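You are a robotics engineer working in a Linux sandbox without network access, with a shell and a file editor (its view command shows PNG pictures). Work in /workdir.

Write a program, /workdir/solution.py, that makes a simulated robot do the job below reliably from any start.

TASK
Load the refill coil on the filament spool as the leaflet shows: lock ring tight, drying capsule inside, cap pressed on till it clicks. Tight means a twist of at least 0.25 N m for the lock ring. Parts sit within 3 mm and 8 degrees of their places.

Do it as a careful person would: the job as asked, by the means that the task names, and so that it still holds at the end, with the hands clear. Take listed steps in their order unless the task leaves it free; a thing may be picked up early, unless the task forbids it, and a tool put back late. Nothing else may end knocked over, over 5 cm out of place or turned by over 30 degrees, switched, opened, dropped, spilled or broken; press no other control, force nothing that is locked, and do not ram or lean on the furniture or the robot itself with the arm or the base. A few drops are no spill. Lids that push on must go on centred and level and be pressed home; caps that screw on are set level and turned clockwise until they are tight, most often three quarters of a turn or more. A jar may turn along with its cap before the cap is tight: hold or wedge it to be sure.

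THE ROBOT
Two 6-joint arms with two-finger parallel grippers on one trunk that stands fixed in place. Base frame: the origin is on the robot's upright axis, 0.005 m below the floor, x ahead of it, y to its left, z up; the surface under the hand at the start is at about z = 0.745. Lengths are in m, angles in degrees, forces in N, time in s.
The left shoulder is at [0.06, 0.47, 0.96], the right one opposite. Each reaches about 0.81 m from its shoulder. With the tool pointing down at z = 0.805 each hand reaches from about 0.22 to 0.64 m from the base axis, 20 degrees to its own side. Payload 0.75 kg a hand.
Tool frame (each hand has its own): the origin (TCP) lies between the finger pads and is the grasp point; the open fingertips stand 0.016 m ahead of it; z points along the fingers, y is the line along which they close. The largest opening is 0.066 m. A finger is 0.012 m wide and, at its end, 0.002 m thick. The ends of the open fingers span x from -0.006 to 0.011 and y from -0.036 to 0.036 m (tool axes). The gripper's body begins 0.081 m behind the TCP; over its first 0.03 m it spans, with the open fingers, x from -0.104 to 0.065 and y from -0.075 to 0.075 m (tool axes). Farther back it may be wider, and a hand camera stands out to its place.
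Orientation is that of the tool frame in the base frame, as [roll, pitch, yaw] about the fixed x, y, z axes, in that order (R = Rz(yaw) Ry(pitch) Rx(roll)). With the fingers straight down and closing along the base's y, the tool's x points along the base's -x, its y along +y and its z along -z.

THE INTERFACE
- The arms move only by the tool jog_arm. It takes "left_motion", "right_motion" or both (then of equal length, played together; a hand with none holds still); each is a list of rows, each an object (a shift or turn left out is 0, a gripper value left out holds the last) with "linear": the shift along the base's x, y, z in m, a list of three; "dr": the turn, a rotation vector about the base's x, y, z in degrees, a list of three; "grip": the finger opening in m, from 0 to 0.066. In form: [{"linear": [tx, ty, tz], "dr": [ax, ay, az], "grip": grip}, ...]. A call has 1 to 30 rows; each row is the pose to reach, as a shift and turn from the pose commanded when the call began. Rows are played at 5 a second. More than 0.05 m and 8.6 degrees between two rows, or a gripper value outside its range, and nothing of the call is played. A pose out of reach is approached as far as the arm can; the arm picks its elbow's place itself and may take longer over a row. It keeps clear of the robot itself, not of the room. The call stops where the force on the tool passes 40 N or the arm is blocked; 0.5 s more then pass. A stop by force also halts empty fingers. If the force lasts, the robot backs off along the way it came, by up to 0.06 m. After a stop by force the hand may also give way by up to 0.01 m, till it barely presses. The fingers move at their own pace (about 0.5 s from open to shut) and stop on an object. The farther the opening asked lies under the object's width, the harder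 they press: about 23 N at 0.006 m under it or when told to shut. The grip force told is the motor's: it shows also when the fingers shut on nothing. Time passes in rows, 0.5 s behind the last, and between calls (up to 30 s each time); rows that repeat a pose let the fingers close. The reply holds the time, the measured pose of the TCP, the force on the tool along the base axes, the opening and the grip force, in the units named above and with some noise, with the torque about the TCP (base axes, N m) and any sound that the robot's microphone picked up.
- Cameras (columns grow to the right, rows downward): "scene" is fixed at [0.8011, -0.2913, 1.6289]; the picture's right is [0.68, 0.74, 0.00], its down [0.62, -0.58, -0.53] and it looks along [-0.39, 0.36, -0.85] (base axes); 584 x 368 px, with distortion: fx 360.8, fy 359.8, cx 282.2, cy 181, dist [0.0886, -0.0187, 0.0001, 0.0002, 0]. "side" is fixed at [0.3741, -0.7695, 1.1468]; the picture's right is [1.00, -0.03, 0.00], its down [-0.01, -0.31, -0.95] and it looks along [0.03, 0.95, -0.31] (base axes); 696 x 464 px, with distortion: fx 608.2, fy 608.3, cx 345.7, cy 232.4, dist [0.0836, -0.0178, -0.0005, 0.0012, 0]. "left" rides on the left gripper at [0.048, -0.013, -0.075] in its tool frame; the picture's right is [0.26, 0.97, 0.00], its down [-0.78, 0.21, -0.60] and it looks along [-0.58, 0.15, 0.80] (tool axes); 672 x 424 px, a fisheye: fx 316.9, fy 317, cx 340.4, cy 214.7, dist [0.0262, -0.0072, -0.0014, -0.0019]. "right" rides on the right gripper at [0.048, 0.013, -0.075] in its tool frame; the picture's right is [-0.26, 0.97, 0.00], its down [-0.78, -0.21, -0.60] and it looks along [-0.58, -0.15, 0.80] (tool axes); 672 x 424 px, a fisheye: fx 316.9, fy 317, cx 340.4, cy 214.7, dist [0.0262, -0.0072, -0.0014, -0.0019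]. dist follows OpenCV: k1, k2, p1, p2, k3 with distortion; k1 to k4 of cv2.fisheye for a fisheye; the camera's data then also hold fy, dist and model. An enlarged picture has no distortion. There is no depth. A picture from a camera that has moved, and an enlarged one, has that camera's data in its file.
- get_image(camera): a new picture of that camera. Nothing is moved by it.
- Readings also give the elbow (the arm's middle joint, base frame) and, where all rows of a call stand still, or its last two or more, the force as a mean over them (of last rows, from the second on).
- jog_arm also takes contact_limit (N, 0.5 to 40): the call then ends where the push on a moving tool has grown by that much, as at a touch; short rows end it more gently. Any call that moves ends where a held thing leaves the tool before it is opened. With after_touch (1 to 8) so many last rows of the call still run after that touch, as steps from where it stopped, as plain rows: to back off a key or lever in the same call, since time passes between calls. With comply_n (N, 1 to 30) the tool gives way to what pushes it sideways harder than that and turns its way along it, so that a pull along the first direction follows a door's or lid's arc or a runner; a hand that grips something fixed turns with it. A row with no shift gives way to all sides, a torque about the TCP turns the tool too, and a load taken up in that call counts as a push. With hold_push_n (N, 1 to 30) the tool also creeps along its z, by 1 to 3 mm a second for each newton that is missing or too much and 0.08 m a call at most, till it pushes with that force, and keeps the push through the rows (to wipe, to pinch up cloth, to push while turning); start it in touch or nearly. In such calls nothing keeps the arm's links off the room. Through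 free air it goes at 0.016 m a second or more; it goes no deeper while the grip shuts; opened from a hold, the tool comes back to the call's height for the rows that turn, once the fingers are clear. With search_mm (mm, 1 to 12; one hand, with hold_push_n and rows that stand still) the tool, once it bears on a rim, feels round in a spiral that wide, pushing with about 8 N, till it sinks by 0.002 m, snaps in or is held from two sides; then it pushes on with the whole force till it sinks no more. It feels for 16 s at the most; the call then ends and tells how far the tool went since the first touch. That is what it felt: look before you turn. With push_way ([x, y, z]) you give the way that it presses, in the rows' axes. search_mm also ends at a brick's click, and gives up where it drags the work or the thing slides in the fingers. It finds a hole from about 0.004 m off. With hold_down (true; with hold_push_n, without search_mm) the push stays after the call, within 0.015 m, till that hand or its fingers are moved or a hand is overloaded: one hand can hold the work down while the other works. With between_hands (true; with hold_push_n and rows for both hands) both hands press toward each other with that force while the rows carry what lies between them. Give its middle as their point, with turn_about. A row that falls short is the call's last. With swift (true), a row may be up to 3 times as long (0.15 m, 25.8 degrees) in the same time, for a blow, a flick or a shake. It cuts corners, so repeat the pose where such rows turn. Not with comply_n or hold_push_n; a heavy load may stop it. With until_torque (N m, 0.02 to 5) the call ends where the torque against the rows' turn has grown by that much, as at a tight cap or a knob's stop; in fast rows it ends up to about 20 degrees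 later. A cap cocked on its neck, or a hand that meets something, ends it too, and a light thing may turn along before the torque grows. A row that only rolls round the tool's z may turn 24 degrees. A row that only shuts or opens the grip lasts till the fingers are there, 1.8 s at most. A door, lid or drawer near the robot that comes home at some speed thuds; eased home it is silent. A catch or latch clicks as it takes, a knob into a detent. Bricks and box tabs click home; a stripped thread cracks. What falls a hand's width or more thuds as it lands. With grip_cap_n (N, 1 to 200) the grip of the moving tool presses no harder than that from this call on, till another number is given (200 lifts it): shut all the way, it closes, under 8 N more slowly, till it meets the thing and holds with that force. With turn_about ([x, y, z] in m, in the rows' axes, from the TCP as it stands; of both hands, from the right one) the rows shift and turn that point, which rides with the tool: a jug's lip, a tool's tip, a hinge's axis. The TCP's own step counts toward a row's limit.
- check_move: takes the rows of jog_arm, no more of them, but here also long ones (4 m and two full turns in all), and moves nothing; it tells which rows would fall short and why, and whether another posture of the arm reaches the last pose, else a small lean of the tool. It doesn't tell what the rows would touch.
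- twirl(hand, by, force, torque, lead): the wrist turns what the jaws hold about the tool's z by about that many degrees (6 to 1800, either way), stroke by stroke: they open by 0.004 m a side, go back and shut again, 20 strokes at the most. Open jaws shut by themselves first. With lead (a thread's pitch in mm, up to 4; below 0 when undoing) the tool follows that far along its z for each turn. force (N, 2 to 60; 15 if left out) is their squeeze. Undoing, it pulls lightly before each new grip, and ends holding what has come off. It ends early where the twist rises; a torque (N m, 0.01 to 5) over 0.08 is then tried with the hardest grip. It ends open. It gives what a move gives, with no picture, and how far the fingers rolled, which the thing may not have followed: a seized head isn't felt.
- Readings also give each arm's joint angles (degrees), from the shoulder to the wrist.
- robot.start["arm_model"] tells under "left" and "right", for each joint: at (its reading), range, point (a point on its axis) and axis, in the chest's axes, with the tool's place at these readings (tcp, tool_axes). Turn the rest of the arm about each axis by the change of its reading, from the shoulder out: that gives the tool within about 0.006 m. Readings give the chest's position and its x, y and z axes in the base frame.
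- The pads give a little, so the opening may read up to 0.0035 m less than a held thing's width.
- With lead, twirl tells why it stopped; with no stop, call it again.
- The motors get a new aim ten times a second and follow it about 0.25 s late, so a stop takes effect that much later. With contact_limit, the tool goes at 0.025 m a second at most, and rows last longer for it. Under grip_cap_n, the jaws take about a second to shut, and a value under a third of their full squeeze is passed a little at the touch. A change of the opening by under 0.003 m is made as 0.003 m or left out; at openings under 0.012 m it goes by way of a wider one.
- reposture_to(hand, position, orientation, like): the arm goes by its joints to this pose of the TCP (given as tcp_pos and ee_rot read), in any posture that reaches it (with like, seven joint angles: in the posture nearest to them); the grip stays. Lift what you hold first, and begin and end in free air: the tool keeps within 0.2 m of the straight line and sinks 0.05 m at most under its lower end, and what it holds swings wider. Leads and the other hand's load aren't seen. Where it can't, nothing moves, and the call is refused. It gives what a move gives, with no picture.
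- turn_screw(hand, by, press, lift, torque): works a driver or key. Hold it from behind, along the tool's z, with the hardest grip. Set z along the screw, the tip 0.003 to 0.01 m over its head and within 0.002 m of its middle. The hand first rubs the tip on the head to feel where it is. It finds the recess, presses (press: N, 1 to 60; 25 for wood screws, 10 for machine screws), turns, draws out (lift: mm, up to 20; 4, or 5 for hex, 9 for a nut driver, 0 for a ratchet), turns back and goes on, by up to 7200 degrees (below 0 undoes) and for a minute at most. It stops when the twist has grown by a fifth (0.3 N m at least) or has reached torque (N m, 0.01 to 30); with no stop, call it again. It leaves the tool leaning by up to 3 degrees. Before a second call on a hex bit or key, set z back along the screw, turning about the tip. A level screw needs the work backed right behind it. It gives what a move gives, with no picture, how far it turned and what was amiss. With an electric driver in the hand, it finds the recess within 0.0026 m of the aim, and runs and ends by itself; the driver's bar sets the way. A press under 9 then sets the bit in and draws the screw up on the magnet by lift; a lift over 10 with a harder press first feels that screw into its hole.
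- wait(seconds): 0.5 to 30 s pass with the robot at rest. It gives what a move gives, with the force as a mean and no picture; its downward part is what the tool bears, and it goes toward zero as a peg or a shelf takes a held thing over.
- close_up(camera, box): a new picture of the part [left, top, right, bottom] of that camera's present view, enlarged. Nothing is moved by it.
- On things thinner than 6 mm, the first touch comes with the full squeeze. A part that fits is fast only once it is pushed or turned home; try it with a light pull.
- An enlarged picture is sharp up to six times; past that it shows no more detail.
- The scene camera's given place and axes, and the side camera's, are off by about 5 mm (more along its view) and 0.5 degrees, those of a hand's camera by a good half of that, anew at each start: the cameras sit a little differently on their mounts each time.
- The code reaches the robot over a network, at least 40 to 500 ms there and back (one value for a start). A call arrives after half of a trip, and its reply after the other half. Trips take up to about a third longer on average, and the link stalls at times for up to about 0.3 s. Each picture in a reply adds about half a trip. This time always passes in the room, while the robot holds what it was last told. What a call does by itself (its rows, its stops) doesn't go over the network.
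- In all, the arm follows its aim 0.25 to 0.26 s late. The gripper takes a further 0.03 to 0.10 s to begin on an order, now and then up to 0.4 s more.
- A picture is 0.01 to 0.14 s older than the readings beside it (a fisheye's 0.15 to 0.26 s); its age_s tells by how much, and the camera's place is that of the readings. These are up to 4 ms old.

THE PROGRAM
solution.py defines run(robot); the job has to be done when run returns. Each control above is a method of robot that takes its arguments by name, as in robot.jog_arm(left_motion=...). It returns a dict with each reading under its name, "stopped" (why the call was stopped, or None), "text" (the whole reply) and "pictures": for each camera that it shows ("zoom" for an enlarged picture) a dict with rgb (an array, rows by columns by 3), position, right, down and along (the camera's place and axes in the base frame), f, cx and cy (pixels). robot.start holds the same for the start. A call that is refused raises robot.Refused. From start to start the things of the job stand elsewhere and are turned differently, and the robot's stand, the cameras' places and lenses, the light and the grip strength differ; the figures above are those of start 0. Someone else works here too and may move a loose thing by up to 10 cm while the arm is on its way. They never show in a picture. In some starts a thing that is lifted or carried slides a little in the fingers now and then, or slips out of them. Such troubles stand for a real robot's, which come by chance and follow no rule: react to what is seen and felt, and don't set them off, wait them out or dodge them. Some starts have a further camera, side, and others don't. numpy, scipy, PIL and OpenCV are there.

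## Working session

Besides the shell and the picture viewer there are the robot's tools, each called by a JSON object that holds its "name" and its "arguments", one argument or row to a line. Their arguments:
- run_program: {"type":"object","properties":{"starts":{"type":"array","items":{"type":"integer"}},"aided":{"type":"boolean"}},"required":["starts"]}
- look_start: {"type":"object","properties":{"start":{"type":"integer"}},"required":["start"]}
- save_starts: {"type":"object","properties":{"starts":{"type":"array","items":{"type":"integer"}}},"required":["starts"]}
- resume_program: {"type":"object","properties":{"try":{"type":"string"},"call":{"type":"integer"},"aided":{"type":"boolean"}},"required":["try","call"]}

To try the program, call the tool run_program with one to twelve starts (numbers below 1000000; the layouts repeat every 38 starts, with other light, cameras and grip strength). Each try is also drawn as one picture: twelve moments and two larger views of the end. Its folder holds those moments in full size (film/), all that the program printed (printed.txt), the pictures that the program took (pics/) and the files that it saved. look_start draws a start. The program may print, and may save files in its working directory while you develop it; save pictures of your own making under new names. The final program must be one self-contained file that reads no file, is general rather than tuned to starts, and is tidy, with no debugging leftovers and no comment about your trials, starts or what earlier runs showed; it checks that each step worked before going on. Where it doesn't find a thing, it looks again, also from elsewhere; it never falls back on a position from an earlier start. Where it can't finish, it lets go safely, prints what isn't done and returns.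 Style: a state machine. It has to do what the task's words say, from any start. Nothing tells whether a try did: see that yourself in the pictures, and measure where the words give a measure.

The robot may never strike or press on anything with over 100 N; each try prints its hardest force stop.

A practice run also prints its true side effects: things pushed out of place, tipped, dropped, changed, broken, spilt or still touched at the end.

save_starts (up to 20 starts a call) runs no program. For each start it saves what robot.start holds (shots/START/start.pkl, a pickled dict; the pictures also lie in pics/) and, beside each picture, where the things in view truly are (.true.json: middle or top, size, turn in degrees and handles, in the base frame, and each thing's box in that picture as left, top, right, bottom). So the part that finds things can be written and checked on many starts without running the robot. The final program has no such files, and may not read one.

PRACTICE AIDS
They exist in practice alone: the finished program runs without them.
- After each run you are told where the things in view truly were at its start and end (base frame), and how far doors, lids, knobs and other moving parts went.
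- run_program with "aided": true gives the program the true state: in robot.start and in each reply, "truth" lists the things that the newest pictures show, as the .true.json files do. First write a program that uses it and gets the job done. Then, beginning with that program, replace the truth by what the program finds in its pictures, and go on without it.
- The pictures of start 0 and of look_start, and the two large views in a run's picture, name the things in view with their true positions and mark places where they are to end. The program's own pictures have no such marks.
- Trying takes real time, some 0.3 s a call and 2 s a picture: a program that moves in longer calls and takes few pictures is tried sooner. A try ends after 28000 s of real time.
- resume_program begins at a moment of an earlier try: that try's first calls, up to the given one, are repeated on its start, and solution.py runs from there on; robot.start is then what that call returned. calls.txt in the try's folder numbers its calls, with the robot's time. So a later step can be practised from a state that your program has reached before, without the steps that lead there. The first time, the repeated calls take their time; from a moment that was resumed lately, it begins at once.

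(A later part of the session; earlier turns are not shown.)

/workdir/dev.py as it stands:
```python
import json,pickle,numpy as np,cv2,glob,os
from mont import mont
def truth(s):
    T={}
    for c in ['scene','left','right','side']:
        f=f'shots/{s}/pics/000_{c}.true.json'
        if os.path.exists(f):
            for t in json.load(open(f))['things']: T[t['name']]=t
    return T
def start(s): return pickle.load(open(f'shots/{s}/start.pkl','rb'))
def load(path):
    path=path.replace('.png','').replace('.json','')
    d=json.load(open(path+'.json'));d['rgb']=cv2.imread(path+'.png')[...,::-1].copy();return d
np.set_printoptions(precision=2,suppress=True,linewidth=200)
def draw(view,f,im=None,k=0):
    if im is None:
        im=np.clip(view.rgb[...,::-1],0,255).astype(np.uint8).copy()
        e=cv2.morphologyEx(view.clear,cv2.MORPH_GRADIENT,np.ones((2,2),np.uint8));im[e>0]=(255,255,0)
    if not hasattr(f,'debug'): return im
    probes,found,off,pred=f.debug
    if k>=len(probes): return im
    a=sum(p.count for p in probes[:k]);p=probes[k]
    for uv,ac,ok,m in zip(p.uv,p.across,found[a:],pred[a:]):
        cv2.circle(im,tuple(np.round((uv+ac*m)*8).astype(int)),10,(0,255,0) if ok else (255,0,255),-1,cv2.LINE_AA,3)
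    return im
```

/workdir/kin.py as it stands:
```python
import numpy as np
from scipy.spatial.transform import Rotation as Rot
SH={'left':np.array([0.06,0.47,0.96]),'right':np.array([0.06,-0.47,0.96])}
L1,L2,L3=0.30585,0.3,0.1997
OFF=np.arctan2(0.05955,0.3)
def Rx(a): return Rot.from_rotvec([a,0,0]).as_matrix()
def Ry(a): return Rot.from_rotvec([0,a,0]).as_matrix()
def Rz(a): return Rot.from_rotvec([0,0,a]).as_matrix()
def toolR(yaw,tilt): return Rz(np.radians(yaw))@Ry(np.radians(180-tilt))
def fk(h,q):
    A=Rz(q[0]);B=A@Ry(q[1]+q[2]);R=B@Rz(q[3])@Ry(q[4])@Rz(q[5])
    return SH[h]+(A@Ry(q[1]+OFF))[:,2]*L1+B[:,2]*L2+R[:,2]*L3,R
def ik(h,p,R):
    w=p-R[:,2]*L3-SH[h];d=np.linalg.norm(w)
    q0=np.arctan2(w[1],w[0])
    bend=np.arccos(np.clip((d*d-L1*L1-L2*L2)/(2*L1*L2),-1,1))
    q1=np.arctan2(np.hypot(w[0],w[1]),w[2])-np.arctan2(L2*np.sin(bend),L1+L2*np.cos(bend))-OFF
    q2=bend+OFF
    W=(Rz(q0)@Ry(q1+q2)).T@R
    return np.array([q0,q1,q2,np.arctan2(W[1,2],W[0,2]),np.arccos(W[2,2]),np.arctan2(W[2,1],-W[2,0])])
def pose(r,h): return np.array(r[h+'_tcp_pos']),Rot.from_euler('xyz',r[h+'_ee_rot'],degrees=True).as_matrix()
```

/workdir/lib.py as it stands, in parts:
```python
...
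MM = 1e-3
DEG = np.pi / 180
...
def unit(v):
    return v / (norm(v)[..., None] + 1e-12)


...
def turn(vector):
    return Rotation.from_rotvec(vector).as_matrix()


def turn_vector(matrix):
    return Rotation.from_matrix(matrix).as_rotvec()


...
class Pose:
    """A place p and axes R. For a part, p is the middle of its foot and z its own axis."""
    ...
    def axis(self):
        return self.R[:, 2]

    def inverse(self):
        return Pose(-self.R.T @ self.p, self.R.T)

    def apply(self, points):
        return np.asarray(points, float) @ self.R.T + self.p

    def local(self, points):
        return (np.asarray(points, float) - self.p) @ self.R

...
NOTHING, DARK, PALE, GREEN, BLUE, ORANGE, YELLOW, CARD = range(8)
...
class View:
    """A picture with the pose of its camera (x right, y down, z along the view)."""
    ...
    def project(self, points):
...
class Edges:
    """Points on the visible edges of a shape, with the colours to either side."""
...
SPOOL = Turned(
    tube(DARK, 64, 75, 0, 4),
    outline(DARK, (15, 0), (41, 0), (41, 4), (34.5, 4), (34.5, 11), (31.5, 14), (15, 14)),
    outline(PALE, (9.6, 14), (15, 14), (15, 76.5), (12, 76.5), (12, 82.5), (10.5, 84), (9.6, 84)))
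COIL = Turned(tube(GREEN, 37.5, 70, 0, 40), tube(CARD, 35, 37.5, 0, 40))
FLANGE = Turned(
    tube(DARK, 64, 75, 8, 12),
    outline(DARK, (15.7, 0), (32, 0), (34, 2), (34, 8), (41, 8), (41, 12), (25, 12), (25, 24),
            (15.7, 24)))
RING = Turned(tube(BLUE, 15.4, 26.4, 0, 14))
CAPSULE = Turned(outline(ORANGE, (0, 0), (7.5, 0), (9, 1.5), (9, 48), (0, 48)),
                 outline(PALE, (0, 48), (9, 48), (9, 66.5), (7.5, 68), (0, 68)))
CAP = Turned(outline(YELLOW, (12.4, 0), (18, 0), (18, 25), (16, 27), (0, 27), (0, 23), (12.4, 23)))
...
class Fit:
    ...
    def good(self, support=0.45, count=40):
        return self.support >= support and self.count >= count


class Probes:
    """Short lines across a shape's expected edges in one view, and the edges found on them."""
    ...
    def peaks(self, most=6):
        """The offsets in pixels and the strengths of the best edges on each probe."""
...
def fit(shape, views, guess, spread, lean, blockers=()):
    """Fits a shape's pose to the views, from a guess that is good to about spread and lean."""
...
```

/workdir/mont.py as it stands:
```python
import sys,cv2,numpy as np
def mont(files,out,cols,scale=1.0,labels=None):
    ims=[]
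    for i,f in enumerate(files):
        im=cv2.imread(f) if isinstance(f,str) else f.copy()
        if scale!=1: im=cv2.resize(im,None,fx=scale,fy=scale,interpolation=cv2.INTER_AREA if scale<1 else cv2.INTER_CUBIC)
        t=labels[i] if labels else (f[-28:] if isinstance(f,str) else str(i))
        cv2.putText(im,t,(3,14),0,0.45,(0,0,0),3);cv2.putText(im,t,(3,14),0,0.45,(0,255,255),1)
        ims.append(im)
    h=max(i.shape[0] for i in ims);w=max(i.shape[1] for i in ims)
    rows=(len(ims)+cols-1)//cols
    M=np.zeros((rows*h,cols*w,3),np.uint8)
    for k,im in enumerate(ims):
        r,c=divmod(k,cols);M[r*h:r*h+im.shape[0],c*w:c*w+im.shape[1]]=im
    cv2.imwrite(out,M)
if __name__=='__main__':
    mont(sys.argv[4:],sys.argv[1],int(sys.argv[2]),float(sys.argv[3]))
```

```bash
cd /workdir && cat > t_cal.py <<'E'
from dev import *
from lib import *
import kin
from scipy.optimize import least_squares
SH={'spool flange':FLANGE,'lock ring':RING,'spool half':SPOOL,'refill coil':COIL,'drying capsule':CAPSULE,'stem cap':CAP}
for run in sorted(glob.glob('runs/006_*')):
    log,pics=pickle.load(open(run+'/log.pkl','rb'))
    for h in ('left','right'):
        D=[]
        for p in pics:
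            if p['tag']=='finger' or p['cam']!=h: continue
            n,kind=p['tag'].rsplit(' ',1);t=[t for t in p['truth'] if t['name']==n][0];sh=SH[n]
            v=View(p['pic']);g=Pose(np.array(t['centre'])-sh.pivot)
            f=fit(sh,[v],g,8*MM,(4 if t['tilt']==0 else 12)*DEG)
            if not f.good(0.6,100) or n=='drying capsule': continue
            T=Pose(*kin.pose(p['read'],h))
            D.append((kin.ik(h,T.p,T.R),T.inverse()@f.pose,sh,t,f))
        def res(x,raw=False):
            o=[]
            for q,L,sh,t,f in D:
                g2=np.sin(q[1]+q[2]);g1=np.sin(q[1]+.2)+0.7*g2
                P=Pose(*kin.fk(h,q+x[:6]*DEG+np.array([0,g1*x[12],g2*x[13],0,0,0])*DEG))@Pose(x[6:9]*MM,turn(x[9:12]*DEG))@L
                e=np.r_[(P.apply(sh.pivot)-t['centre'])/MM,P.axis[:2]/DEG*(t['tilt']==0)]
                o.append(e if raw else e/np.r_[[np.hypot(.6,f.error/MM)]*3,[np.hypot(.2,f.lean_error/DEG)]*2])
            return np.array(o) if raw else np.r_[np.ravel(o),x[:6]/3,x[6:9]/2,x[9:12]/.3,x[12:]/1]
        r=least_squares(res,np.zeros(14));print(run[9:],h,len(D),'off',r.x[:6],'cam',r.x[6:9],'sag',r.x[12:],'rms',res(r.x,True).std(0))
E
python3 t_cal.py| sed 's/  */ /g'
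```

```text
start13 left 8 off [-1.18 -1.13 1.64 3.72 -2.22 0.11] cam [0.25 0.18 2.84] sag [ 0.48 -0.32] rms [0.59 0.62 0.46 0.27 0.18]
start13 right 8 off [-1.27 0.25 -0.21 3.62 -1.47 2.81] cam [ 1.31 -1.9 -1.75] sag [-0.1 0.37] rms [1.03 0.59 0.83 0.34 0.16]
start2 left 8 off [ 2.79 -0.22 0.33 -8.13 -1.87 -1.04] cam [ 1.33 0.79 -2.49] sag [-0.24 0.26] rms [0.76 0.47 0.96 0.31 0.29]
start2 right 8 off [ 0.42 0.24 -0.01 -0.94 -0.95 3.02] cam [-2.04 0.41 -0.36] sag [-0.12 0.1 ] rms [0.66 0.73 0.71 0.29 0.32]
start23 left 8 off [-1.29 -1.41 1.68 2.05 -2.95 0.08] cam [-1.14 1.4 2.56] sag [-0.03 -0.05] rms [0.51 1.21 1.24 0.42 0.28]
start23 right 8 off [-1.28 0.44 -0.41 3.3 -0.05 4.99] cam [-0.69 -1.24 -1.14] sag [-0.33 0.62] rms [1.27 0.32 0.79 0.24 0.26]
start4 left 8 off [-0.34 0.01 -0. 0.69 0.01 0.6 ] cam [-2.1 -0.65 1.23] sag [ 0.05 -0.1 ] rms [0.69 0.36 0.43 0.36 0.21]
start4 right 8 off [ 0.12 -0.32 -0.2 0.91 -1.1 0.12] cam [ 1.93 -0.17 -0.61] sag [-0.3 0.71] rms [0.82 1.15 0.72 0.29 0.17]
```

View /workdir/tmp/f_2.png

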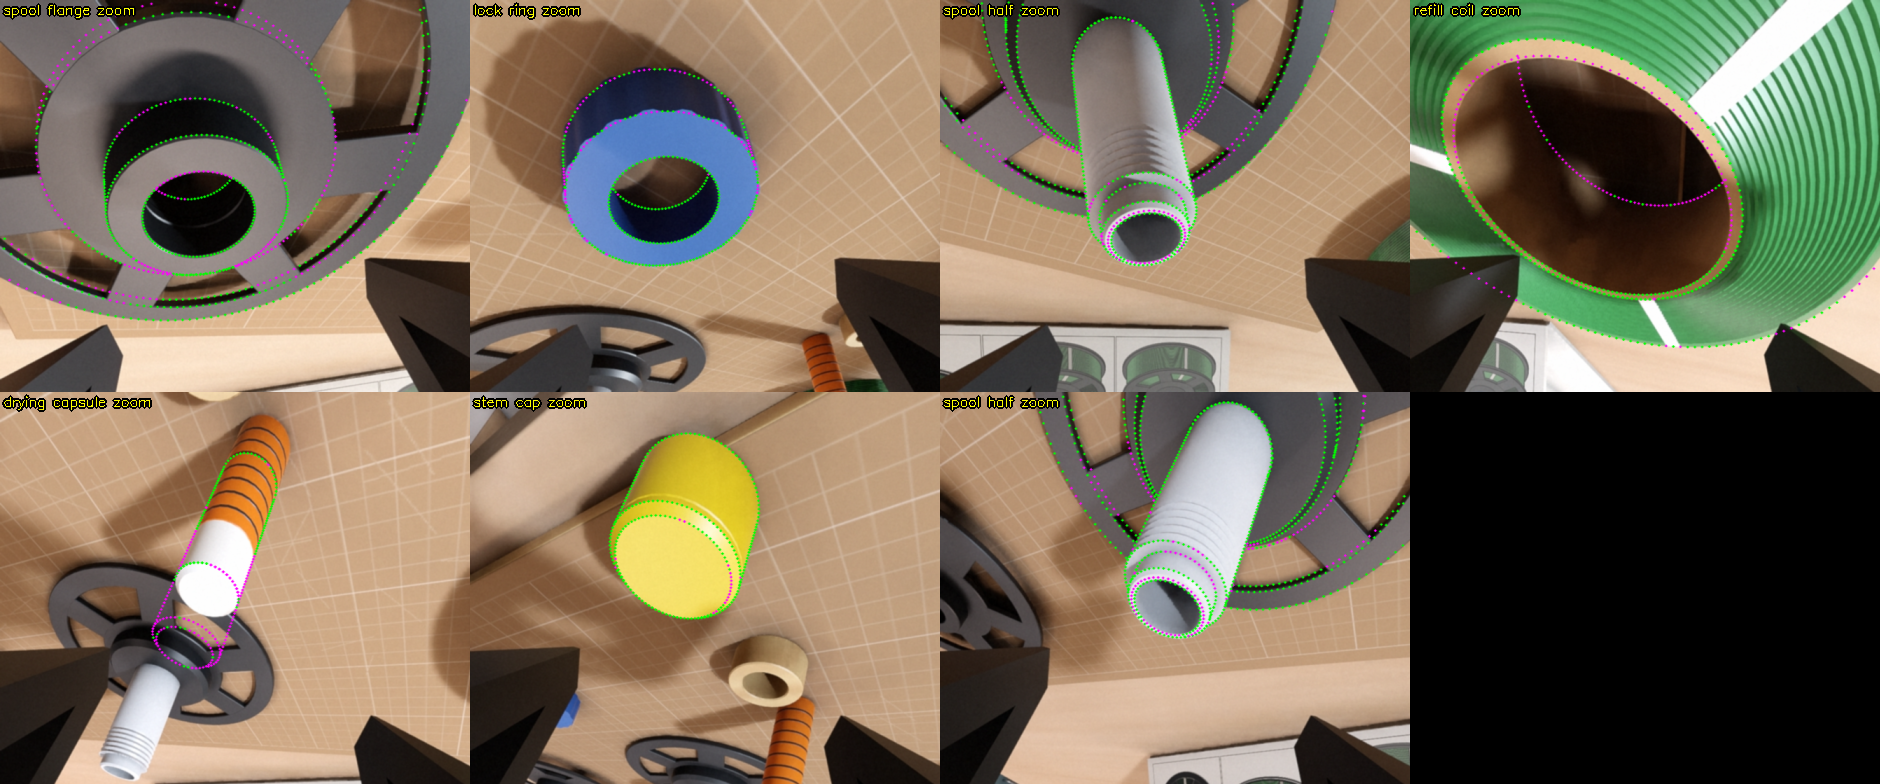

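```bash
cd /workdir && cat >> dev.py <<'E'
def dims(sh,fits,anchors=()):
    V=np.unique(np.vstack(sh.outlines)[:,:2],axis=0);rs=np.unique(V[:,0]);zs=np.unique(V[:,1]);nd=len(rs)+len(zs)
    n=nd+6*len(fits);H=np.zeros((n,n));b=np.zeros(n)
    for k,f in enumerate(fits):
        probes,found,off,pred=f.debug;p=probes[0];L=f.pose.local(p.points)*1e3;r=np.hypot(L[:,0],L[:,1])
        ri=abs(r[:,None]-rs).argmin(1);zi=abs(L[:,2,None]-zs).argmin(1)
        out=np.c_[L[:,:2]/r[:,None],0*r]@f.pose.R.T
        J=np.zeros((len(r),n));i=np.arange(len(r))
        J[i,ri]=(p.slopes[:,:3]*out).sum(1)*1e-3;J[i,len(rs)+zi]=p.slopes[:,:3]@f.pose.axis*1e-3
        J[:,nd+6*k:nd+6*k+6]=p.slopes*1e-3
        w=p.strength.max(1)*(p.strength.max(1)>.3)/(1+((off-pred)/2)**2)
        H+=(J.T*w)@J;b+=(J.T*w)@off
    pr=np.r_[np.full(nd,1/.3**2),np.full(n-nd,1e-5)]
    for kind,val in anchors: pr[abs(rs-val).argmin() if kind=='r' else len(rs)+abs(zs-val).argmin()]=1e6
    C=np.linalg.inv(H+np.diag(pr));x=C@b;s=np.sqrt(np.diag(C))
    print('r',' '.join('%.1f>%.2f(%.2f)'%(a,a+d,e) for a,d,e in zip(rs,x,s)))
    print('z',' '.join('%.1f>%.2f(%.2f)'%(a,a+d,e) for a,d,e in zip(zs,x[len(rs):],s[len(rs):])))
E
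cat > t_dim.py <<'E'
from dev import *
from lib import *
SH={'spool flange':(FLANGE,[('r',75),('z',24)]),'lock ring':(RING,[('z',0),('z',14)]),'spool half':(SPOOL,[('r',75),('z',4)]),'refill coil':(COIL,[('r',70),('z',40)]),'drying capsule':(CAPSULE,[('r',9),('z',48)]),'stem cap':(CAP,[('r',18),('z',0)])}
F={n:[] for n in SH}
for run in sorted(glob.glob('runs/006_*')):
    log,pics=pickle.load(open(run+'/log.pkl','rb'))
    for p in pics:
        if p['tag']=='finger': continue
        n,kind=p['tag'].rsplit(' ',1);t=[t for t in p['truth'] if t['name']==n][0];sh=SH[n][0]
        v=View(p['pic'])
        if kind=='near': f=fit(sh,[v],Pose(np.array(t['centre'])-sh.pivot),8*MM,(4 if t['tilt']==0 else 12)*DEG)
        if kind=='zoom':
            f=fit(sh,[v],f.pose,2*MM,2*DEG)
            if f.good(): F[n].append(f)
T=truth(5)
for n,fn in [('spool half','spool'),('spool flange','flange'),('lock ring','small'),('stem cap','small'),('drying capsule','small'),('refill coil','coil')]:
    v=View(pickle.load(open('runs/003_start5/%s.pkl'%fn,'rb'))['pictures']['zoom']);sh=SH[n][0]
    f=fit(sh,[v],Pose(np.array(T[n]['centre'])-sh.pivot),8*MM,1*DEG);print(n,f.support,(f.pose.apply(sh.pivot)-T[n]['centre'])/MM);F[n]+=[f]*2
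for n in SH: print(n,len(F[n]));dims(SH[n][0],F[n],SH[n][1])
E
python3 t_dim.py
cat > t_fing2.py <<'E'
from dev import *
from lib import *
import kin
from scipy.optimize import least_squares
# silhouettes of the fingers by threshold, polygon corners
out=[];ims=[]
for run in sorted(glob.glob('runs/006_*')):
    log,pics=pickle.load(open(run+'/log.pkl','rb'))
    for p in pics:
        if p['tag']!='finger': continue
        h=p['cam'];w=p['read'][h+'_grip_width'];v=View(p['pic']);T=Pose(*kin.pose(p['read'],h));v.pose=T.inverse()@v.pose
        im=p['pic']['rgb'][...,::-1].copy()
        for s in (-1,1):
            for a,b in [((5,2,16),(25,22,-45)),((5,0,16),(-5,0,16)),((-5,0,16),(-25,0,-45)),((5,0,16),(25,0,-45))]:
                P=np.linspace(a,b,30)*MM;P[:,1]=s*(P[:,1]+w/2)
                for uv in v.project(P): cv2.circle(im,tuple(uv.round().astype(int)),1,(0,255,0),-1)
        if run.endswith('13') or run.endswith('t2'): ims.append(im)
        if run.endswith('13'):print(h,w,p['read'][h+'_finger_force'])
mont([ims[i] for i in (0,2,3,6,8,9,12,14,21)],'tmp/m1.png',3,0.85)
E
python3 t_fing2.py
```

```text
spool half 0.6610915492957746 [-3.21 -7.91 -0.01]
spool flange 0.6715176715176715 [-2.4  -5.04 -0.48]
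lock ring 0.9672727272727273 [-2.3  -7.89  0.39]
stem cap 0.9717514124293786 [-0.85  8.83 -5.38]
drying capsule 0.7572815533980582 [-2.03 -9.05  1.71]
refill coil 0.9153284671532846 [-0.61  0.36 -2.03]
spool flange 6
r 15.7>15.72(0.02) 25.0>24.83(0.02) 32.0>32.17(0.18) 34.0>33.99(0.27) 41.0>40.76(0.02) 64.0>63.91(0.03) 75.0>75.00(0.00)
z 0.0>-0.13(0.05) 2.0>2.03(0.22) 8.0>8.18(0.03) 12.0>12.06(0.02) 24.0>24.00(0.00)
lock ring 6
r 15.4>15.39(0.03) 26.4>26.53(0.06)
z 0.0>0.00(0.00) 14.0>14.00(0.00)
spool half 10
r 9.6>9.50(0.02) 10.5>10.86(0.04) 12.0>12.07(0.02) 15.0>14.94(0.01) 31.5>31.21(0.02) 34.5>34.21(0.02) 41.0>40.67(0.02) 64.0>63.81(0.03) 75.0>75.00(0.00)
z 0.0>0.11(0.03) 4.0>4.00(0.00) 11.0>11.65(0.06) 14.0>14.80(0.04) 76.5>76.62(0.04) 82.5>82.63(0.05) 84.0>83.92(0.04)
refill coil 6
r 35.0>34.87(0.02) 37.5>37.82(0.02) 70.0>70.00(0.00)
z 0.0>-0.04(0.04) 40.0>40.00(0.00)
drying capsule 6
r 0.0>0.00(0.30) 7.5>7.56(0.05) 9.0>9.00(0.00)
z 0.0>-0.29(0.17) 1.5>1.80(0.22) 48.0>48.00(0.00) 66.5>66.11(0.08) 68.0>67.68(0.09)
stem cap 6
r 0.0>0.00(0.30) 12.4>12.40(0.30) 16.0>16.02(0.02) 18.0>18.00(0.00)
z 0.0>0.00(0.00) 23.0>23.00(0.30) 25.0>24.56(0.05) 27.0>26.67(0.05)
right 0.0661 0.0
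right 0.0502 0.0
right 0.035 0.0
right 0.0179 0.1
right 0.0 25.8
right 0.0657 0.0
left 0.0661 0.1
left 0.0502 0.1
left 0.035 0.0
left 0.0179 0.0
left 0.0 25.7
left 0.0657 0.1
```

View /workdir/tmp/m1.png

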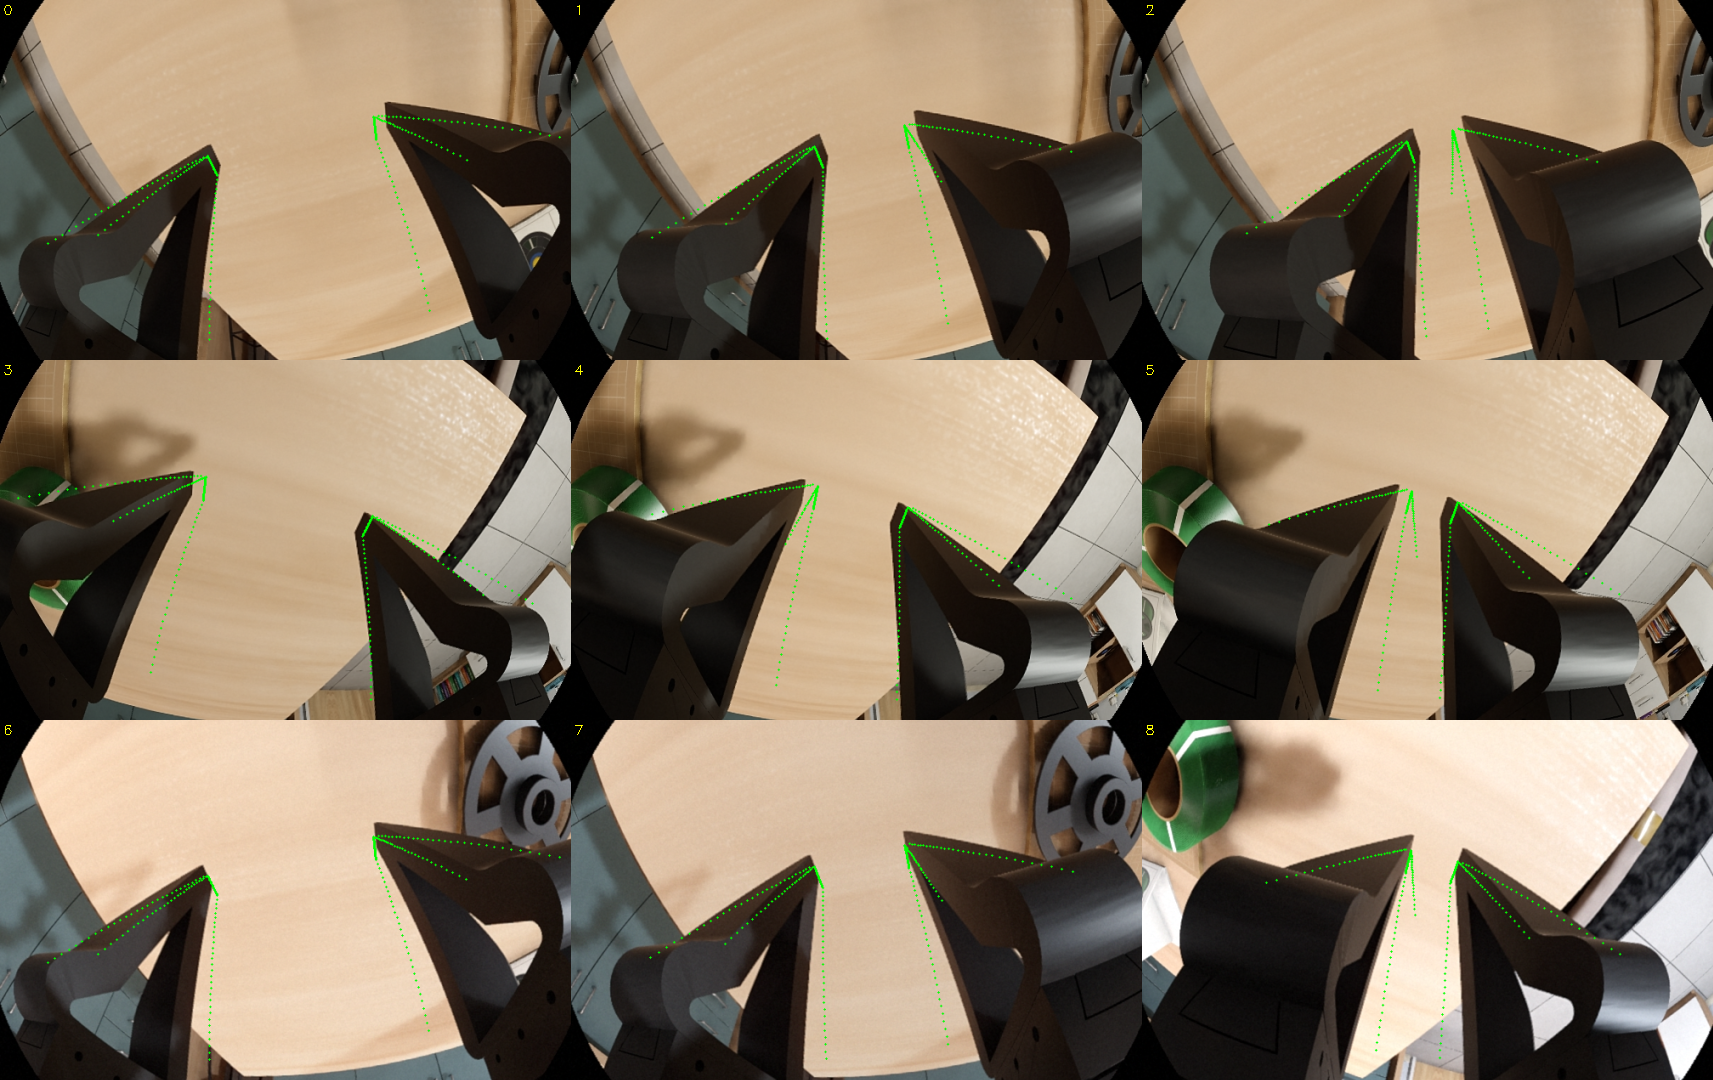

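```bash
cd /workdir && cat > t_fing3.py <<'E'
from dev import *
from lib import *
import kin
class Fing:
    pivot=np.array([0,0,0.016]);radius=0.03
    def __init__(s,x,w): s.x,s.w=x,w
    def pts(s,x):
        A=x[0:3];B=x[3:6];C=x[6:9];C2=np.r_[x[9:11],-15];B2=np.r_[x[11:13],-15];B1=np.r_[x[13:15],16];o=[]
        for sg in (-1,1):
            for a,b,n,inw in ((C,C2,20,(-1,-1,0)),(A,B,8,(0,1,-1)),(B1,B2,20,(0,1,0))):
                P=(a+np.linspace(.15,.85,n)[:,None]*(b-a))*MM+[0,s.w/2,0];m=np.array([1,sg,1])
                o.append((P*m,np.tile(unit(b-a)*m,(n,1)),np.tile(np.array(inw)*m,(n,1))))
        return [np.vstack(a) for a in zip(*o)]
    def edges(s,eye,step):
        P,a,i=s.pts(s.x);return Edges(P,a,i,np.full(len(P),DARK),np.zeros(len(P),int))
G={}
for run in sorted(glob.glob('runs/006_*')):
    log,pics=pickle.load(open(run+'/log.pkl','rb'))
    for p in pics:
        h=p['cam'];w=p['read'][h+'_grip_width']
        if p['tag']!='finger' or w<0.01: continue
        v=View(p['pic']);v.pose=Pose(*kin.pose(p['read'],h)).inverse()@v.pose;G.setdefault((int(run[14:]),h),[]).append((v,w))
for s in range(28):
    d=start(s)
    for h in ('left','right'):
        if (s,h) in G: continue
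        v=View(d['pictures'][h]);v.pose=Pose(*kin.pose(d,h)).inverse()@v.pose;G[s,h]=[(v,0.066)]
x=np.array([8,0,16,-2,0,16,8,1,16,17,11,-12,0,-2,0.]);PO={k:Pose() for k in G}
for it in range(6):
    n=15+6*len(G);H=np.zeros((n,n));b=np.zeros(n);sup=[]
    for k,(key,L) in enumerate(G.items()):
        f=fit(Fing(x,L[0][1]),[L[0][0]],Pose(),2*MM,0.3*DEG);sup.append(f.support);PO[key]=f.pose
        sl=slice(15+6*k,21+6*k);pr=np.r_[[1/2**2]*3,[1/5**2]*3];H[sl,sl]+=np.diag(pr)
        if f.support<0.7 and it>0: continue
        b[sl]-=pr*np.r_[f.pose.apply(Fing.pivot)-Fing.pivot,turn_vector(f.pose.R)]*1e3
        for v,w in L:
            sh=Fing(x,w);p=Probes(v,sh,f.pose,1.2*MM,());off,st=p.peaks();off=off[:,0];P0=sh.pts(x)[0]
            if p.count!=len(P0): continue
            J=np.zeros((p.count,n));J[:,sl]=p.slopes*1e-3
            for j in range(15): J[:,j]=((sh.pts(x+np.eye(15)[j])[0]-P0)*p.slopes[:,:3]).sum(1)
            wt=st[:,0]/(1+(off/1.5)**2);H+=(J.T*wt)@J;b+=(J.T*wt)@off
    H[:15,:15]+=np.eye(15)*0.3;H[8,8]+=1e5
    x=x+np.linalg.solve(H,b)[:15];print(x,np.median(sup))
for h in ('left','right'):
    A=np.array([(PO[k].apply(Fing.pivot)-Fing.pivot)/MM for k,s in zip(G,sup) if k[1]==h and s>.7]);print(h,len(A),A.mean(0),A.std(0))
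for k,s in list(zip(G,sup))[:8]: print(k,s,-(PO[k].apply(Fing.pivot)-Fing.pivot)/MM,turn_vector(PO[k].R)/DEG)
E
python3 t_fing3.py
```

```text
[ 8.75  0.02 14.1  -1.23 -0.09 13.84  8.84  2.46 16.   15.76 15.12 -8.62  0.54 -1.75  0.37] 0.5625
[  8.95  -0.12  13.76  -0.95  -0.19  13.75   8.9    2.6   16.    15.25  15.8  -11.13   2.33  -1.27   0.1 ] 0.78125
[  9.09  -0.05  15.83  -0.85  -0.13  15.45   8.92   2.76  16.    15.27  15.82 -12.15   3.07  -1.2    0.09] 0.8385416666666667
[  9.23   0.1   17.04  -0.75  -0.06  16.65   8.91   2.88  16.    15.22  16.05 -12.35   3.17  -1.2    0.06] 0.9479166666666666
[  9.49   0.13  17.17  -0.55  -0.05  16.73   8.9    2.91  16.    15.22  16.08 -12.39   3.19  -1.21   0.06] 0.9375
[  9.76   0.14  17.16  -0.35  -0.05  16.71   8.83   2.89  16.    15.14  16.06 -12.44   3.18  -1.25   0.06] 0.9427083333333333
left 28 [-0.4  -0.91  0.02] [2.33 1.79 2.6 ]
right 28 [ 0.26 -0.09 -0.08] [1.92 1.73 3.11]
(13, 'right') 1.0 [-1.33 -4.11  2.23] [-0.02  0.02 -0.04]
(13, 'left') 1.0 [2.63 4.58 1.67] [-0.07  0.02  0.21]
(2, 'right') 1.0 [-1.7  -0.48  1.76] [ 0.09 -0.05 -0.15]
(2, 'left') 0.9479166666666666 [-2.48  0.41  2.3 ] [-0.1   0.02  0.1 ]
(23, 'right') 1.0 [-0.45 -1.4   0.81] [ 0.03  0.   -0.2 ]
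(23, 'left') 1.0 [-2.26  1.25 -1.13] [-0.03  0.03  0.04]
(4, 'right') 1.0 [-0.61  2.3  -0.95] [ 0.02  0.01 -0.12]
(4, 'left') 1.0 [-2.27 -1.69  0.96] [ 0.04 -0.02 -0.08]
```

```bash
cd /workdir && cat > t_play.py <<'E'
from dev import *
import kin
def jac(h,q):
    p,R=kin.fk(h,q);J=[]
    for i in range(6):
        p2,R2=kin.fk(h,q+np.eye(6)[i]*1e-5);J.append(np.r_[p2-p,kin.Rot.from_matrix(R2@R.T).as_rotvec()]/1e-5)
    return np.array(J).T
E=[]
for run in sorted(glob.glob('runs/006_*')):
    log,pics=pickle.load(open(run+'/log.pkl','rb'))
    for h in('left','right'):
        D=[];prev=None
        for tag,hh,cmd,r in log:
            if hh!=h: continue
            q=kin.ik(h,*kin.pose(r,h));qc=kin.ik(h,*cmd);tau=jac(h,q).T@np.r_[r[h+'_force'],r[h+'_ft_torque']]
            a=np.array(r[h+'_joint angles'])[[0,1,3,4,5,6]]*(np.array([-1,1,1,-1,1,-1]) if h=='left' else 1);E.append(np.degrees(q)-a)
            if prev is not None and not any('out of reach' in k for k in r): D.append(np.r_[np.degrees(q-qc),np.degrees(q-prev),q,tau])
            prev=q
        D=np.array(D);print(run[9:],h)
        for j in range(6):
            o=''
            for s in (1,-1):
                m=D[:,6+j]*s>1
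                if m.sum(): o+=' %+d: %.2f+-%.2f (%d)'%(s,D[m,j].mean(),D[m,j].std(),m.sum())
                if j==1 and m.sum()>3:
                    g=np.sin(D[m,13]+.2)*.306+np.sin(D[m,13]+D[m,14])*.3;c=np.polyfit(g,D[m,j],1);o+=' lin %s %.2f'%(c,np.std(D[m,j]-np.polyval(c,g)))
            c=np.polyfit(np.radians(D[:,j]),D[:,18+j],1)
            print('  ',j,o,'kp %.0f zero at %.2f'%(c[0],np.degrees(-c[1]/c[0])))
print(np.mean(E,0),np.std(E,0))
E
python3 t_play.py
```

```text
start13 left
   0  +1: -0.32+-0.59 (2) -1: 0.03+-0.15 (3) kp 4 zero at 0.73
   1  +1: 0.26+-0.18 (7) lin [ 0.87 -0.14] 0.17 -1: 1.55+-0.44 (7) lin [2.53 0.55] 0.28 kp 31 zero at 0.19
   2  +1: -0.00+-0.42 (4) -1: 1.11+-0.44 (9) kp 47 zero at 0.06
   3  +1: 0.86+-0.00 (1) kp 0 zero at 11.84
   4  +1: -0.22+-0.30 (6) -1: 0.22+-0.21 (9) kp -8 zero at 2.19
   5  -1: -1.18+-0.00 (1) kp -0 zero at 0.48
start13 right
   0  +1: -0.24+-0.13 (2) -1: 0.05+-0.02 (2) kp -8 zero at 0.42
   1  +1: 0.45+-0.17 (6) lin [0.95 0.  ] 0.16 -1: 1.28+-0.37 (4) lin [2.89 0.36] 0.15 kp 41 zero at 0.27
   2  +1: -0.14+-0.00 (2) -1: 0.93+-0.35 (8) kp 74 zero at -0.01
   3  kp 3 zero at 0.07
   4  +1: -0.06+-0.26 (5) -1: 0.03+-0.30 (5) kp 28 zero at -0.92
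   5  -1: -0.77+-0.00 (1) kp 1 zero at 0.51
start2 left
   0  +1: -0.14+-0.05 (2) -1: 0.03+-0.11 (3) kp -23 zero at 0.14
   1  +1: 0.26+-0.21 (7) lin [-1.69  0.99] 0.17 -1: 1.32+-0.40 (6) lin [4.18 0.  ] 0.19 kp 36 zero at 0.02
   2  +1: 0.27+-0.37 (4) -1: 1.17+-0.44 (8) kp 65 zero at 0.19
   3  +1: 3.27+-2.37 (2) -1: -0.40+-0.00 (1) kp 1 zero at 1.02
   4  +1: -0.15+-0.30 (6) -1: 0.11+-0.22 (8) kp -5 zero at 4.23
   5  +1: 0.44+-0.00 (1) -1: -3.28+-2.42 (2) kp -0 zero at -1.04
start2 right
   0  +1: -0.05+-0.03 (2) -1: -0.04+-0.03 (2) kp -68 zero at 0.01
   1  +1: 0.24+-0.14 (6) lin [ 1.57 -0.39] 0.10 -1: 1.12+-0.63 (6) lin [ 4.19 -0.25] 0.47 kp 44 zero at 0.25
   2  +1: 0.42+-0.20 (4) -1: 0.77+-0.17 (7) kp 74 zero at 0.30
   3  +1: 2.52+-0.00 (1) -1: 0.57+-0.00 (1) kp -0 zero at 3.03
   4  +1: -0.11+-0.28 (5) -1: 0.30+-0.24 (6) kp -5 zero at 3.15
   5  +1: -0.70+-0.00 (1) -1: -1.43+-1.18 (2) kp 0 zero at 0.60
start23 left
   0  +1: -0.09+-0.17 (2) -1: 0.17+-0.14 (3) kp -12 zero at 0.51
   1  +1: 0.19+-0.24 (8) lin [ 2.22 -0.78] 0.18 -1: 1.57+-0.66 (6) lin [ 4.45 -0.12] 0.26 kp 42 zero at 0.11
   2  +1: -0.14+-0.09 (2) -1: 0.91+-0.38 (11) kp 48 zero at -0.05
   3  kp 1 zero at -0.99
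   4  +1: -0.03+-0.30 (8) -1: 0.33+-0.26 (7) kp -23 zero at 0.97
   5  kp -1 zero at 0.49
start23 right
   0  +1: 0.16+-0.04 (2) -1: -0.01+-0.29 (2) kp -7 zero at -0.13
   1  +1: 0.28+-0.23 (6) lin [ 3.6  -1.27] 0.15 -1: 1.33+-0.60 (5) lin [ 4.56 -0.25] 0.21 kp 25 zero at 0.03
   2  +1: -0.06+-0.08 (2) -1: 1.08+-0.16 (8) kp 67 zero at 0.29
   3  -1: -0.36+-0.00 (1) kp 3 zero at 0.22
   4  +1: -0.40+-0.19 (6) -1: 0.23+-0.30 (6) kp -23 zero at 0.74
   5  +1: 0.47+-0.00 (1) -1: -0.65+-0.00 (1) kp -1 zero at -0.99
start4 left
   0  +1: -0.10+-0.05 (2) -1: 0.13+-0.10 (3) kp 38 zero at 0.08
   1  +1: 0.19+-0.17 (8) lin [ 1.58 -0.42] 0.11 -1: 1.40+-0.41 (7) lin [3.98 0.08] 0.08 kp 34 zero at -0.01
   2  +1: 0.17+-0.22 (4) -1: 1.07+-0.16 (9) kp 106 zero at 0.44
   3  +1: -0.22+-0.00 (1) -1: 0.19+-0.00 (1) kp 5 zero at 0.05
   4  +1: -0.21+-0.24 (7) -1: 0.02+-0.20 (8) kp -42 zero at 0.33
   5  +1: 359.97+-0.00 (1) -1: 0.31+-0.00 (1) kp 0 zero at -38.66
start4 right
   0  +1: 0.04+-0.04 (2) -1: 0.26+-0.23 (2) kp 36 zero at -0.01
   1  +1: 0.19+-0.10 (6) lin [ 1.12 -0.33] 0.08 -1: 1.22+-0.68 (5) lin [2.56 0.33] 0.61 kp 42 zero at 0.02
   2  +1: 0.27+-0.51 (3) -1: 1.14+-0.23 (7) kp 86 zero at 0.38
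   3  kp 2 zero at 0.78
   4  +1: -0.40+-0.25 (5) -1: 0.16+-0.18 (7) kp -14 zero at 1.48
   5  +1: 0.83+-0.00 (1) -1: -0.39+-0.00 (1) kp -0 zero at -7.04
[-0.   -0.    0.03 -1.07 -0.03  1.07] [ 0.04  0.04  0.05 14.02  0.37 14.02]
```

```bash
cd /workdir && cat kin.py > solution.py; cat >> solution.py <<'E'
import pickle
def run(robot):
    T={t['name']:np.array(t['centre']) for t in robot.start['truth']}
    log=[];cmd={};rng=np.random.default_rng(1)
    def goq(h,q,tag,n=5,grip=None):
        q0=cmd[h];p0,R0=fk(h,q0);rows=[]
        for s in list(1-(1-np.arange(1,n+1)/n)**2)+[1]:
            p,R=fk(h,q0+(q-q0)*s);rows.append({'linear':list(p-p0),'dr':list(Rot.from_matrix(R@R0.T).as_rotvec(degrees=True))})
        if grip is not None: rows[0]['grip']=grip
        r=robot.jog_arm(**{h+'_motion':rows});cmd[h]=q
        log.append((tag,h,q,{k:v for k,v in r.items() if k!='pictures'}))
        if r['stopped']:print(tag,r['stopped'])
        return r
    for h,sg in(('left',1),('right',-1)):
        for D,tilt in((0.4,15),(0.52,30),(0.66,35)):
            yaw=sg*(15 if D>0.6 else 0);R=toolR(yaw,tilt);p=SH[h]+Rz(np.radians(yaw))@[D,0,-0.06]
            robot.reposture_to(hand=h,position=list(p),orientation=list(Rot.from_matrix(R).as_euler('xyz',degrees=True)))
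            q0=cmd[h]=ik(h,p,R)
            for i in range(10):
                goq(h,q0+np.radians(rng.uniform(1,2,6)*[1,1.5,1.5,2,2,2]*(-1)**i*np.array([1,1,(-1)**(i//4),1,-1,1])),'free')
        R=toolR(-sg*8,35);p=SH[h]+Rz(np.radians(-sg*8))@[0.62,0,-0.06]
        if h=='right':
            goq(h,ik(h,p,R),'x',20,grip=0)
            z0=T['work board'][2]-0.011+0.02
            p[2]=z0+0.02;goq(h,ik(h,p,R),'x',15)
            for k in range(14):
                p[2]-=0.008;r=goq(h,ik(h,p,R),'press',2)
                if abs(r[h+'_force'][2])>24 or r['stopped']:break
            r=robot.wait(seconds=2);log.append(('press',h,cmd[h],r))
            for k in range(k+3):
                p[2]+=0.008;goq(h,ik(h,p,R),'press',2)
    pickle.dump(log,open('log.pkl','wb'))
E
cat > t_play.py <<'E'
from dev import *
import kin
def jac(h,q):
    p,R=kin.fk(h,q);J=[]
    for i in range(6):
        p2,R2=kin.fk(h,q+np.eye(6)[i]*1e-5);J.append(np.r_[p2-p,kin.Rot.from_matrix(R2@R.T).as_rotvec()]/1e-5)
    return np.array(J).T
for run in sorted(glob.glob('runs/007_*')):
    log=pickle.load(open(run+'/log.pkl','rb'));D=[];prev=np.zeros(6);print(run)
    for tag,h,qc,r in log:
        q=kin.ik(h,*kin.pose(r,h));tau=jac(h,q).T@np.r_[r[h+'_force'],r[h+'_ft_torque']]
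        if tag=='free': D.append(np.r_[np.degrees(q-qc),np.degrees(q-prev),q])
        if tag=='press' and run.endswith('t12'): print((kin.fk(h,q)[0]-kin.fk(h,qc)[0])*1e3,r[h+'_tcp_pos'],np.degrees(q-qc),r.get(h+'_mean force'),'tau',tau[[1,2,4]])
        prev=q
    for B in np.array(D).reshape(-1,10,18):
        B=B[1:];o='g2 %.2f g3 %.2f'%(np.sin(B[0,13]+.2)*.306+np.sin(B[0,13]+B[0,14])*.3,np.sin(B[0,13]+B[0,14]))
        for j in range(6):
            o+=' |'
            for s in(1,-1):
                m=B[:,6+j]*s>.3;o+=' %.2f(%.2f)'%(B[m,j].mean(),B[m,j].std())
        print(o)
E
```

```text
(no output)
```

{"name": "run_program", "arguments": {
  "starts": [12,19,26],
  "aided": true
}}

```text
start 12: the program ran to its end; ended at 142 s after 79 calls; force stops 1, the hardest at 43 N; side effects: none; picture: runs/007_start12/film.png
truly, at the start (base frame, m): refill coil middle [0.429, 0.374, 0.763], turned 42.0 degrees; spool flange middle [0.473, -0.114, 0.754], turned -138.0 degrees; drying capsule middle [0.397, 0.214, 0.776], turned 128.0 degrees; lock ring middle [0.357, 0.094, 0.749], turned -88.0 degrees; stem cap middle [0.333, 0.152, 0.756], turned -176.0 degrees; work board middle [0.451, 0.107, 0.745], turned -88.0 degrees; spool half middle [0.496, 0.108, 0.785], turned -88.0 degrees
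truly, at the end (base frame, m): refill coil middle [0.429, 0.374, 0.763], turned 42.0 degrees; spool flange middle [0.473, -0.114, 0.754], turned -138.0 degrees; drying capsule middle [0.397, 0.214, 0.776], turned 128.0 degrees; lock ring middle [0.357, 0.094, 0.749], turned -88.0 degrees; stem cap middle [0.333, 0.152, 0.756], turned -176.0 degrees; spool leaflet middle [0.775, 0.24, 0.867], turned -98.0 degrees
press stopped in row 3 (right hand): the force on the tool passed its limit at 43 N (the readings are from after the stop); the commanded pose is now the measured one

start 19: the program ran to its end; ended at 152 s after 81 calls; force stops 0; side effects: none; picture: runs/007_start19/film.png
truly, at the start (base frame, m): refill coil middle [0.53, 0.328, 0.763], turned 157.0 degrees; spool flange middle [0.5, -0.097, 0.754], turned -89.0 degrees; drying capsule middle [0.371, 0.183, 0.776], turned 116.0 degrees; lock ring middle [0.355, 0.108, 0.749], turned 31.0 degrees; stem cap middle [0.318, 0.0, 0.756], turned 48.0 degrees; work board middle [0.451, 0.097, 0.745], turned -89.0 degrees; spool half middle [0.496, 0.098, 0.784], turned -89.0 degrees; spool leaflet middle [0.762, 0.009, 0.867], turned -87.0 degrees
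truly, at the end (base frame, m): refill coil middle [0.53, 0.328, 0.763], turned 157.0 degrees; spool flange middle [0.5, -0.097, 0.754], turned -89.0 degrees; drying capsule middle [0.371, 0.183, 0.776], turned 116.0 degrees; lock ring middle [0.355, 0.108, 0.749], turned 31.0 degrees; stem cap middle [0.318, 0.0, 0.756], turned 48.0 degrees; spool leaflet middle [0.762, 0.009, 0.867], turned -87.0 degrees

start 26: the program ran to its end; ended at 145 s after 79 calls; force stops 0; side effects: none; picture: runs/007_start26/film.png
truly, at the start (base frame, m): refill coil middle [0.463, 0.39, 0.758], turned 104.0 degrees; spool flange middle [0.471, -0.075, 0.75], turned -8.0 degrees; drying capsule middle [0.352, 0.191, 0.772], turned -56.0 degrees; lock ring middle [0.35, 0.097, 0.745], turned -87.0 degrees; stem cap middle [0.338, -0.058, 0.751], turned 83.0 degrees; spool half middle [0.49, 0.114, 0.78], turned -87.0 degrees; work board middle [0.445, 0.112, 0.741], turned -87.0 degrees
truly, at the end (base frame, m): refill coil middle [0.463, 0.39, 0.758], turned 104.0 degrees; spool flange middle [0.471, -0.075, 0.75], turned -8.0 degrees; drying capsule middle [0.352, 0.191, 0.772], turned -56.0 degrees; lock ring middle [0.35, 0.097, 0.745], turned -87.0 degrees; stem cap middle [0.338, -0.058, 0.751], turned 83.0 degrees; spool leaflet middle [0.77, 0.184, 0.863], turned -74.0 degrees
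```

```bash
cd /workdir && python3 t_play.py | sed 's/  */ /g; s/0\./\./g'
```

```text
runs/007_start12
[-3.77 -1.19 -6. ] [.6702, -.3849, .76] [-.03 .29 .45 -.26 .06 .22] None tau [-.16 .02 .08]
[-4.47 -1.49 -3. ] [.6695, -.3852, .755] [-.03 -.17 .67 -.45 .41 .49] None tau [-4.22 .04 .68]
[-3.77 -1.59 4.7 ] [.6702, -.3853, .7547] [-.06 -1.11 .94 -.42 .77 .44] None tau [-8.9 .67 1.74]
[-2.17 -2.09 13.2 ] [.6718, -.3858, .7552] [-.1 -2.02 .99 -.69 1.34 .66] None tau [-4.06 -.03 .54]
[-2.17 -2.29 13.3 ] [.6718, -.386, .7553] [-.2 -2.04 1. .14 1.34 -.05] [-3.39, -.68, 6.35] tau [-2.71 -.58 .05]
[-3.27 -2.69 5.5 ] [.6707, -.3864, .7555] [-.22 -1.13 .75 .19 1.08 -.12] None tau [ .2 -.91 -.59]
[-4.87 -3.19 .6 ] [.6691, -.3869, .7586] [-.24 -.64 .6 .07 1.34 -.09] None tau [ 1.13 -.35 -.39]
[-4.87 -2.79 1.2 ] [.6691, -.3865, .7672] [-.15 -.74 .76 -.43 1.08 .62] None tau [ .38 -1.06 -.69]
[-4.97 -2.79 .8 ] [.669, -.3865, .7748] [-.15 -.68 .68 -.41 1.21 .6 ] None tau [ .96 -.75 -.6 ]
[-4.57 -2.59 1.2 ] [.6694, -.3863, .7832] [-.15 -.66 .52 -.23 1.34 .34] None tau [ .88 -.84 -.67]
[-5.67 -2.89 -3.3 ] [.6683, -.3866, .7867] [-.17 -.21 .48 -.19 1.34 .29] None tau [ .66 -.25 -.28]
g2 .35 g3 .87 | .01(.17) .18(.10) | .12(.14) 1.49(.03) | -.02(.22) .78(.20) | -.16(.09) .09(.22) | .06(.21) .06(.10) | .07(.29) .30(.22)
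g2 .42 g3 .89 | -.04(.08) .03(.05) | .19(.13) 1.89(.13) | .19(.15) .86(.26) | -.32(.16) .35(.17) | -.11(.21) .15(.24) | .05(.15) -.12(.24)
g2 .55 g3 .98 | -.06(.04) .06(.06) | .60(.22) 2.42(.12) | -.08(.30) .60(.35) | -.31(.14) .17(.24) | .08(.12) .50(.27) | -.06(.14) .14(.11)
g2 .35 g3 .87 | -.24(.10) .12(.12) | .26(.11) 1.39(.16) | .28(.06) .89(.18) | -.15(.15) .08(.16) | -.25(.16) -.07(.25) | -.23(.17) .23(.31)
g2 .43 g3 .88 | -.16(.01) .12(.05) | .38(.11) 1.84(.11) | .10(.18) .79(.15) | -.12(.21) .15(.14) | .05(.13) .21(.32) | -.04(.18) .06(.11)
g2 .55 g3 .98 | -.11(.04) .07(.03) | .14(.11) 2.29(.31) | .36(.35) 1.17(.52) | -.23(.16) .15(.17) | -.03(.31) .01(.09) | -.12(.12) .10(.18)
runs/007_start19
g2 .35 g3 .87 | -.05(.11) .12(.13) | .19(.07) 1.46(.06) | .19(.20) .77(.11) | -.15(.29) .25(.19) | -.06(.16) .14(.08) | -.02(.30) .18(.27)
g2 .42 g3 .89 | -.02(.13) .10(.11) | .27(.08) 1.82(.07) | .14(.22) .88(.22) | -.23(.17) .20(.22) | -.17(.19) .24(.23) | .18(.43) -.02(.15)
g2 .55 g3 .98 | -.11(.06) .12(.03) | .45(.06) 2.33(.28) | .29(.15) .73(.46) | -.19(.21) .14(.09) | .08(.31) .26(.12) | -.07(.20) .13(.12)
g2 .35 g3 .87 | -.15(.17) .18(.14) | .23(.02) 1.34(.09) | .03(.13) .86(.09) | -.10(.20) .25(.21) | -.08(.14) .22(.18) | -.24(.35) .04(.31)
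g2 .43 g3 .88 | -.13(.09) .15(.06) | .35(.08) 1.78(.06) | .05(.03) .85(.11) | -.24(.28) .09(.24) | -.09(.18) .27(.14) | -.05(.22) .16(.18)
g2 .55 g3 .98 | -.15(.10) .11(.07) | .53(.05) 2.18(.16) | .26(.10) 1.09(.30) | -.29(.34) .21(.27) | -.24(.18) .29(.10) | -.06(.48) .11(.27)
runs/007_start26
g2 .35 g3 .87 | -.19(.10) .16(.11) | .23(.10) 1.36(.05) | .10(.10) .83(.16) | -.06(.11) .06(.16) | -.18(.17) .15(.20) | -.17(.25) .14(.18)
g2 .42 g3 .89 | -.09(.08) .09(.10) | .19(.05) 1.81(.16) | .13(.13) .72(.15) | -.28(.31) .28(.16) | .09(.05) .28(.17) | .22(.43) -.07(.18)
g2 .55 g3 .98 | -.04(.04) .18(.04) | .51(.13) 2.46(.13) | .05(.25) .61(.27) | -.45(.15) .31(.17) | .11(.19) .34(.16) | .19(.10) .09(.19)
g2 .35 g3 .87 | -.12(.05) .18(.05) | .24(.05) 1.39(.08) | .12(.06) .81(.20) | -.11(.19) .06(.09) | -.20(.18) .17(.07) | -.11(.13) .22(.14)
g2 .43 g3 .88 | -.17(.07) .15(.09) | .25(.03) 1.74(.09) | .07(.15) .85(.04) | -.24(.10) .01(.25) | .02(.19) .51(.03) | -.03(.21) .11(.30)
g2 .55 g3 .98 | -.19(.09) .09(.08) | .39(.08) 2.33(.15) | .13(.10) .95(.26) | -.27(.21) .36(.20) | -.16(.20) .25(.18) | -.03(.28) -.09(.25)
```

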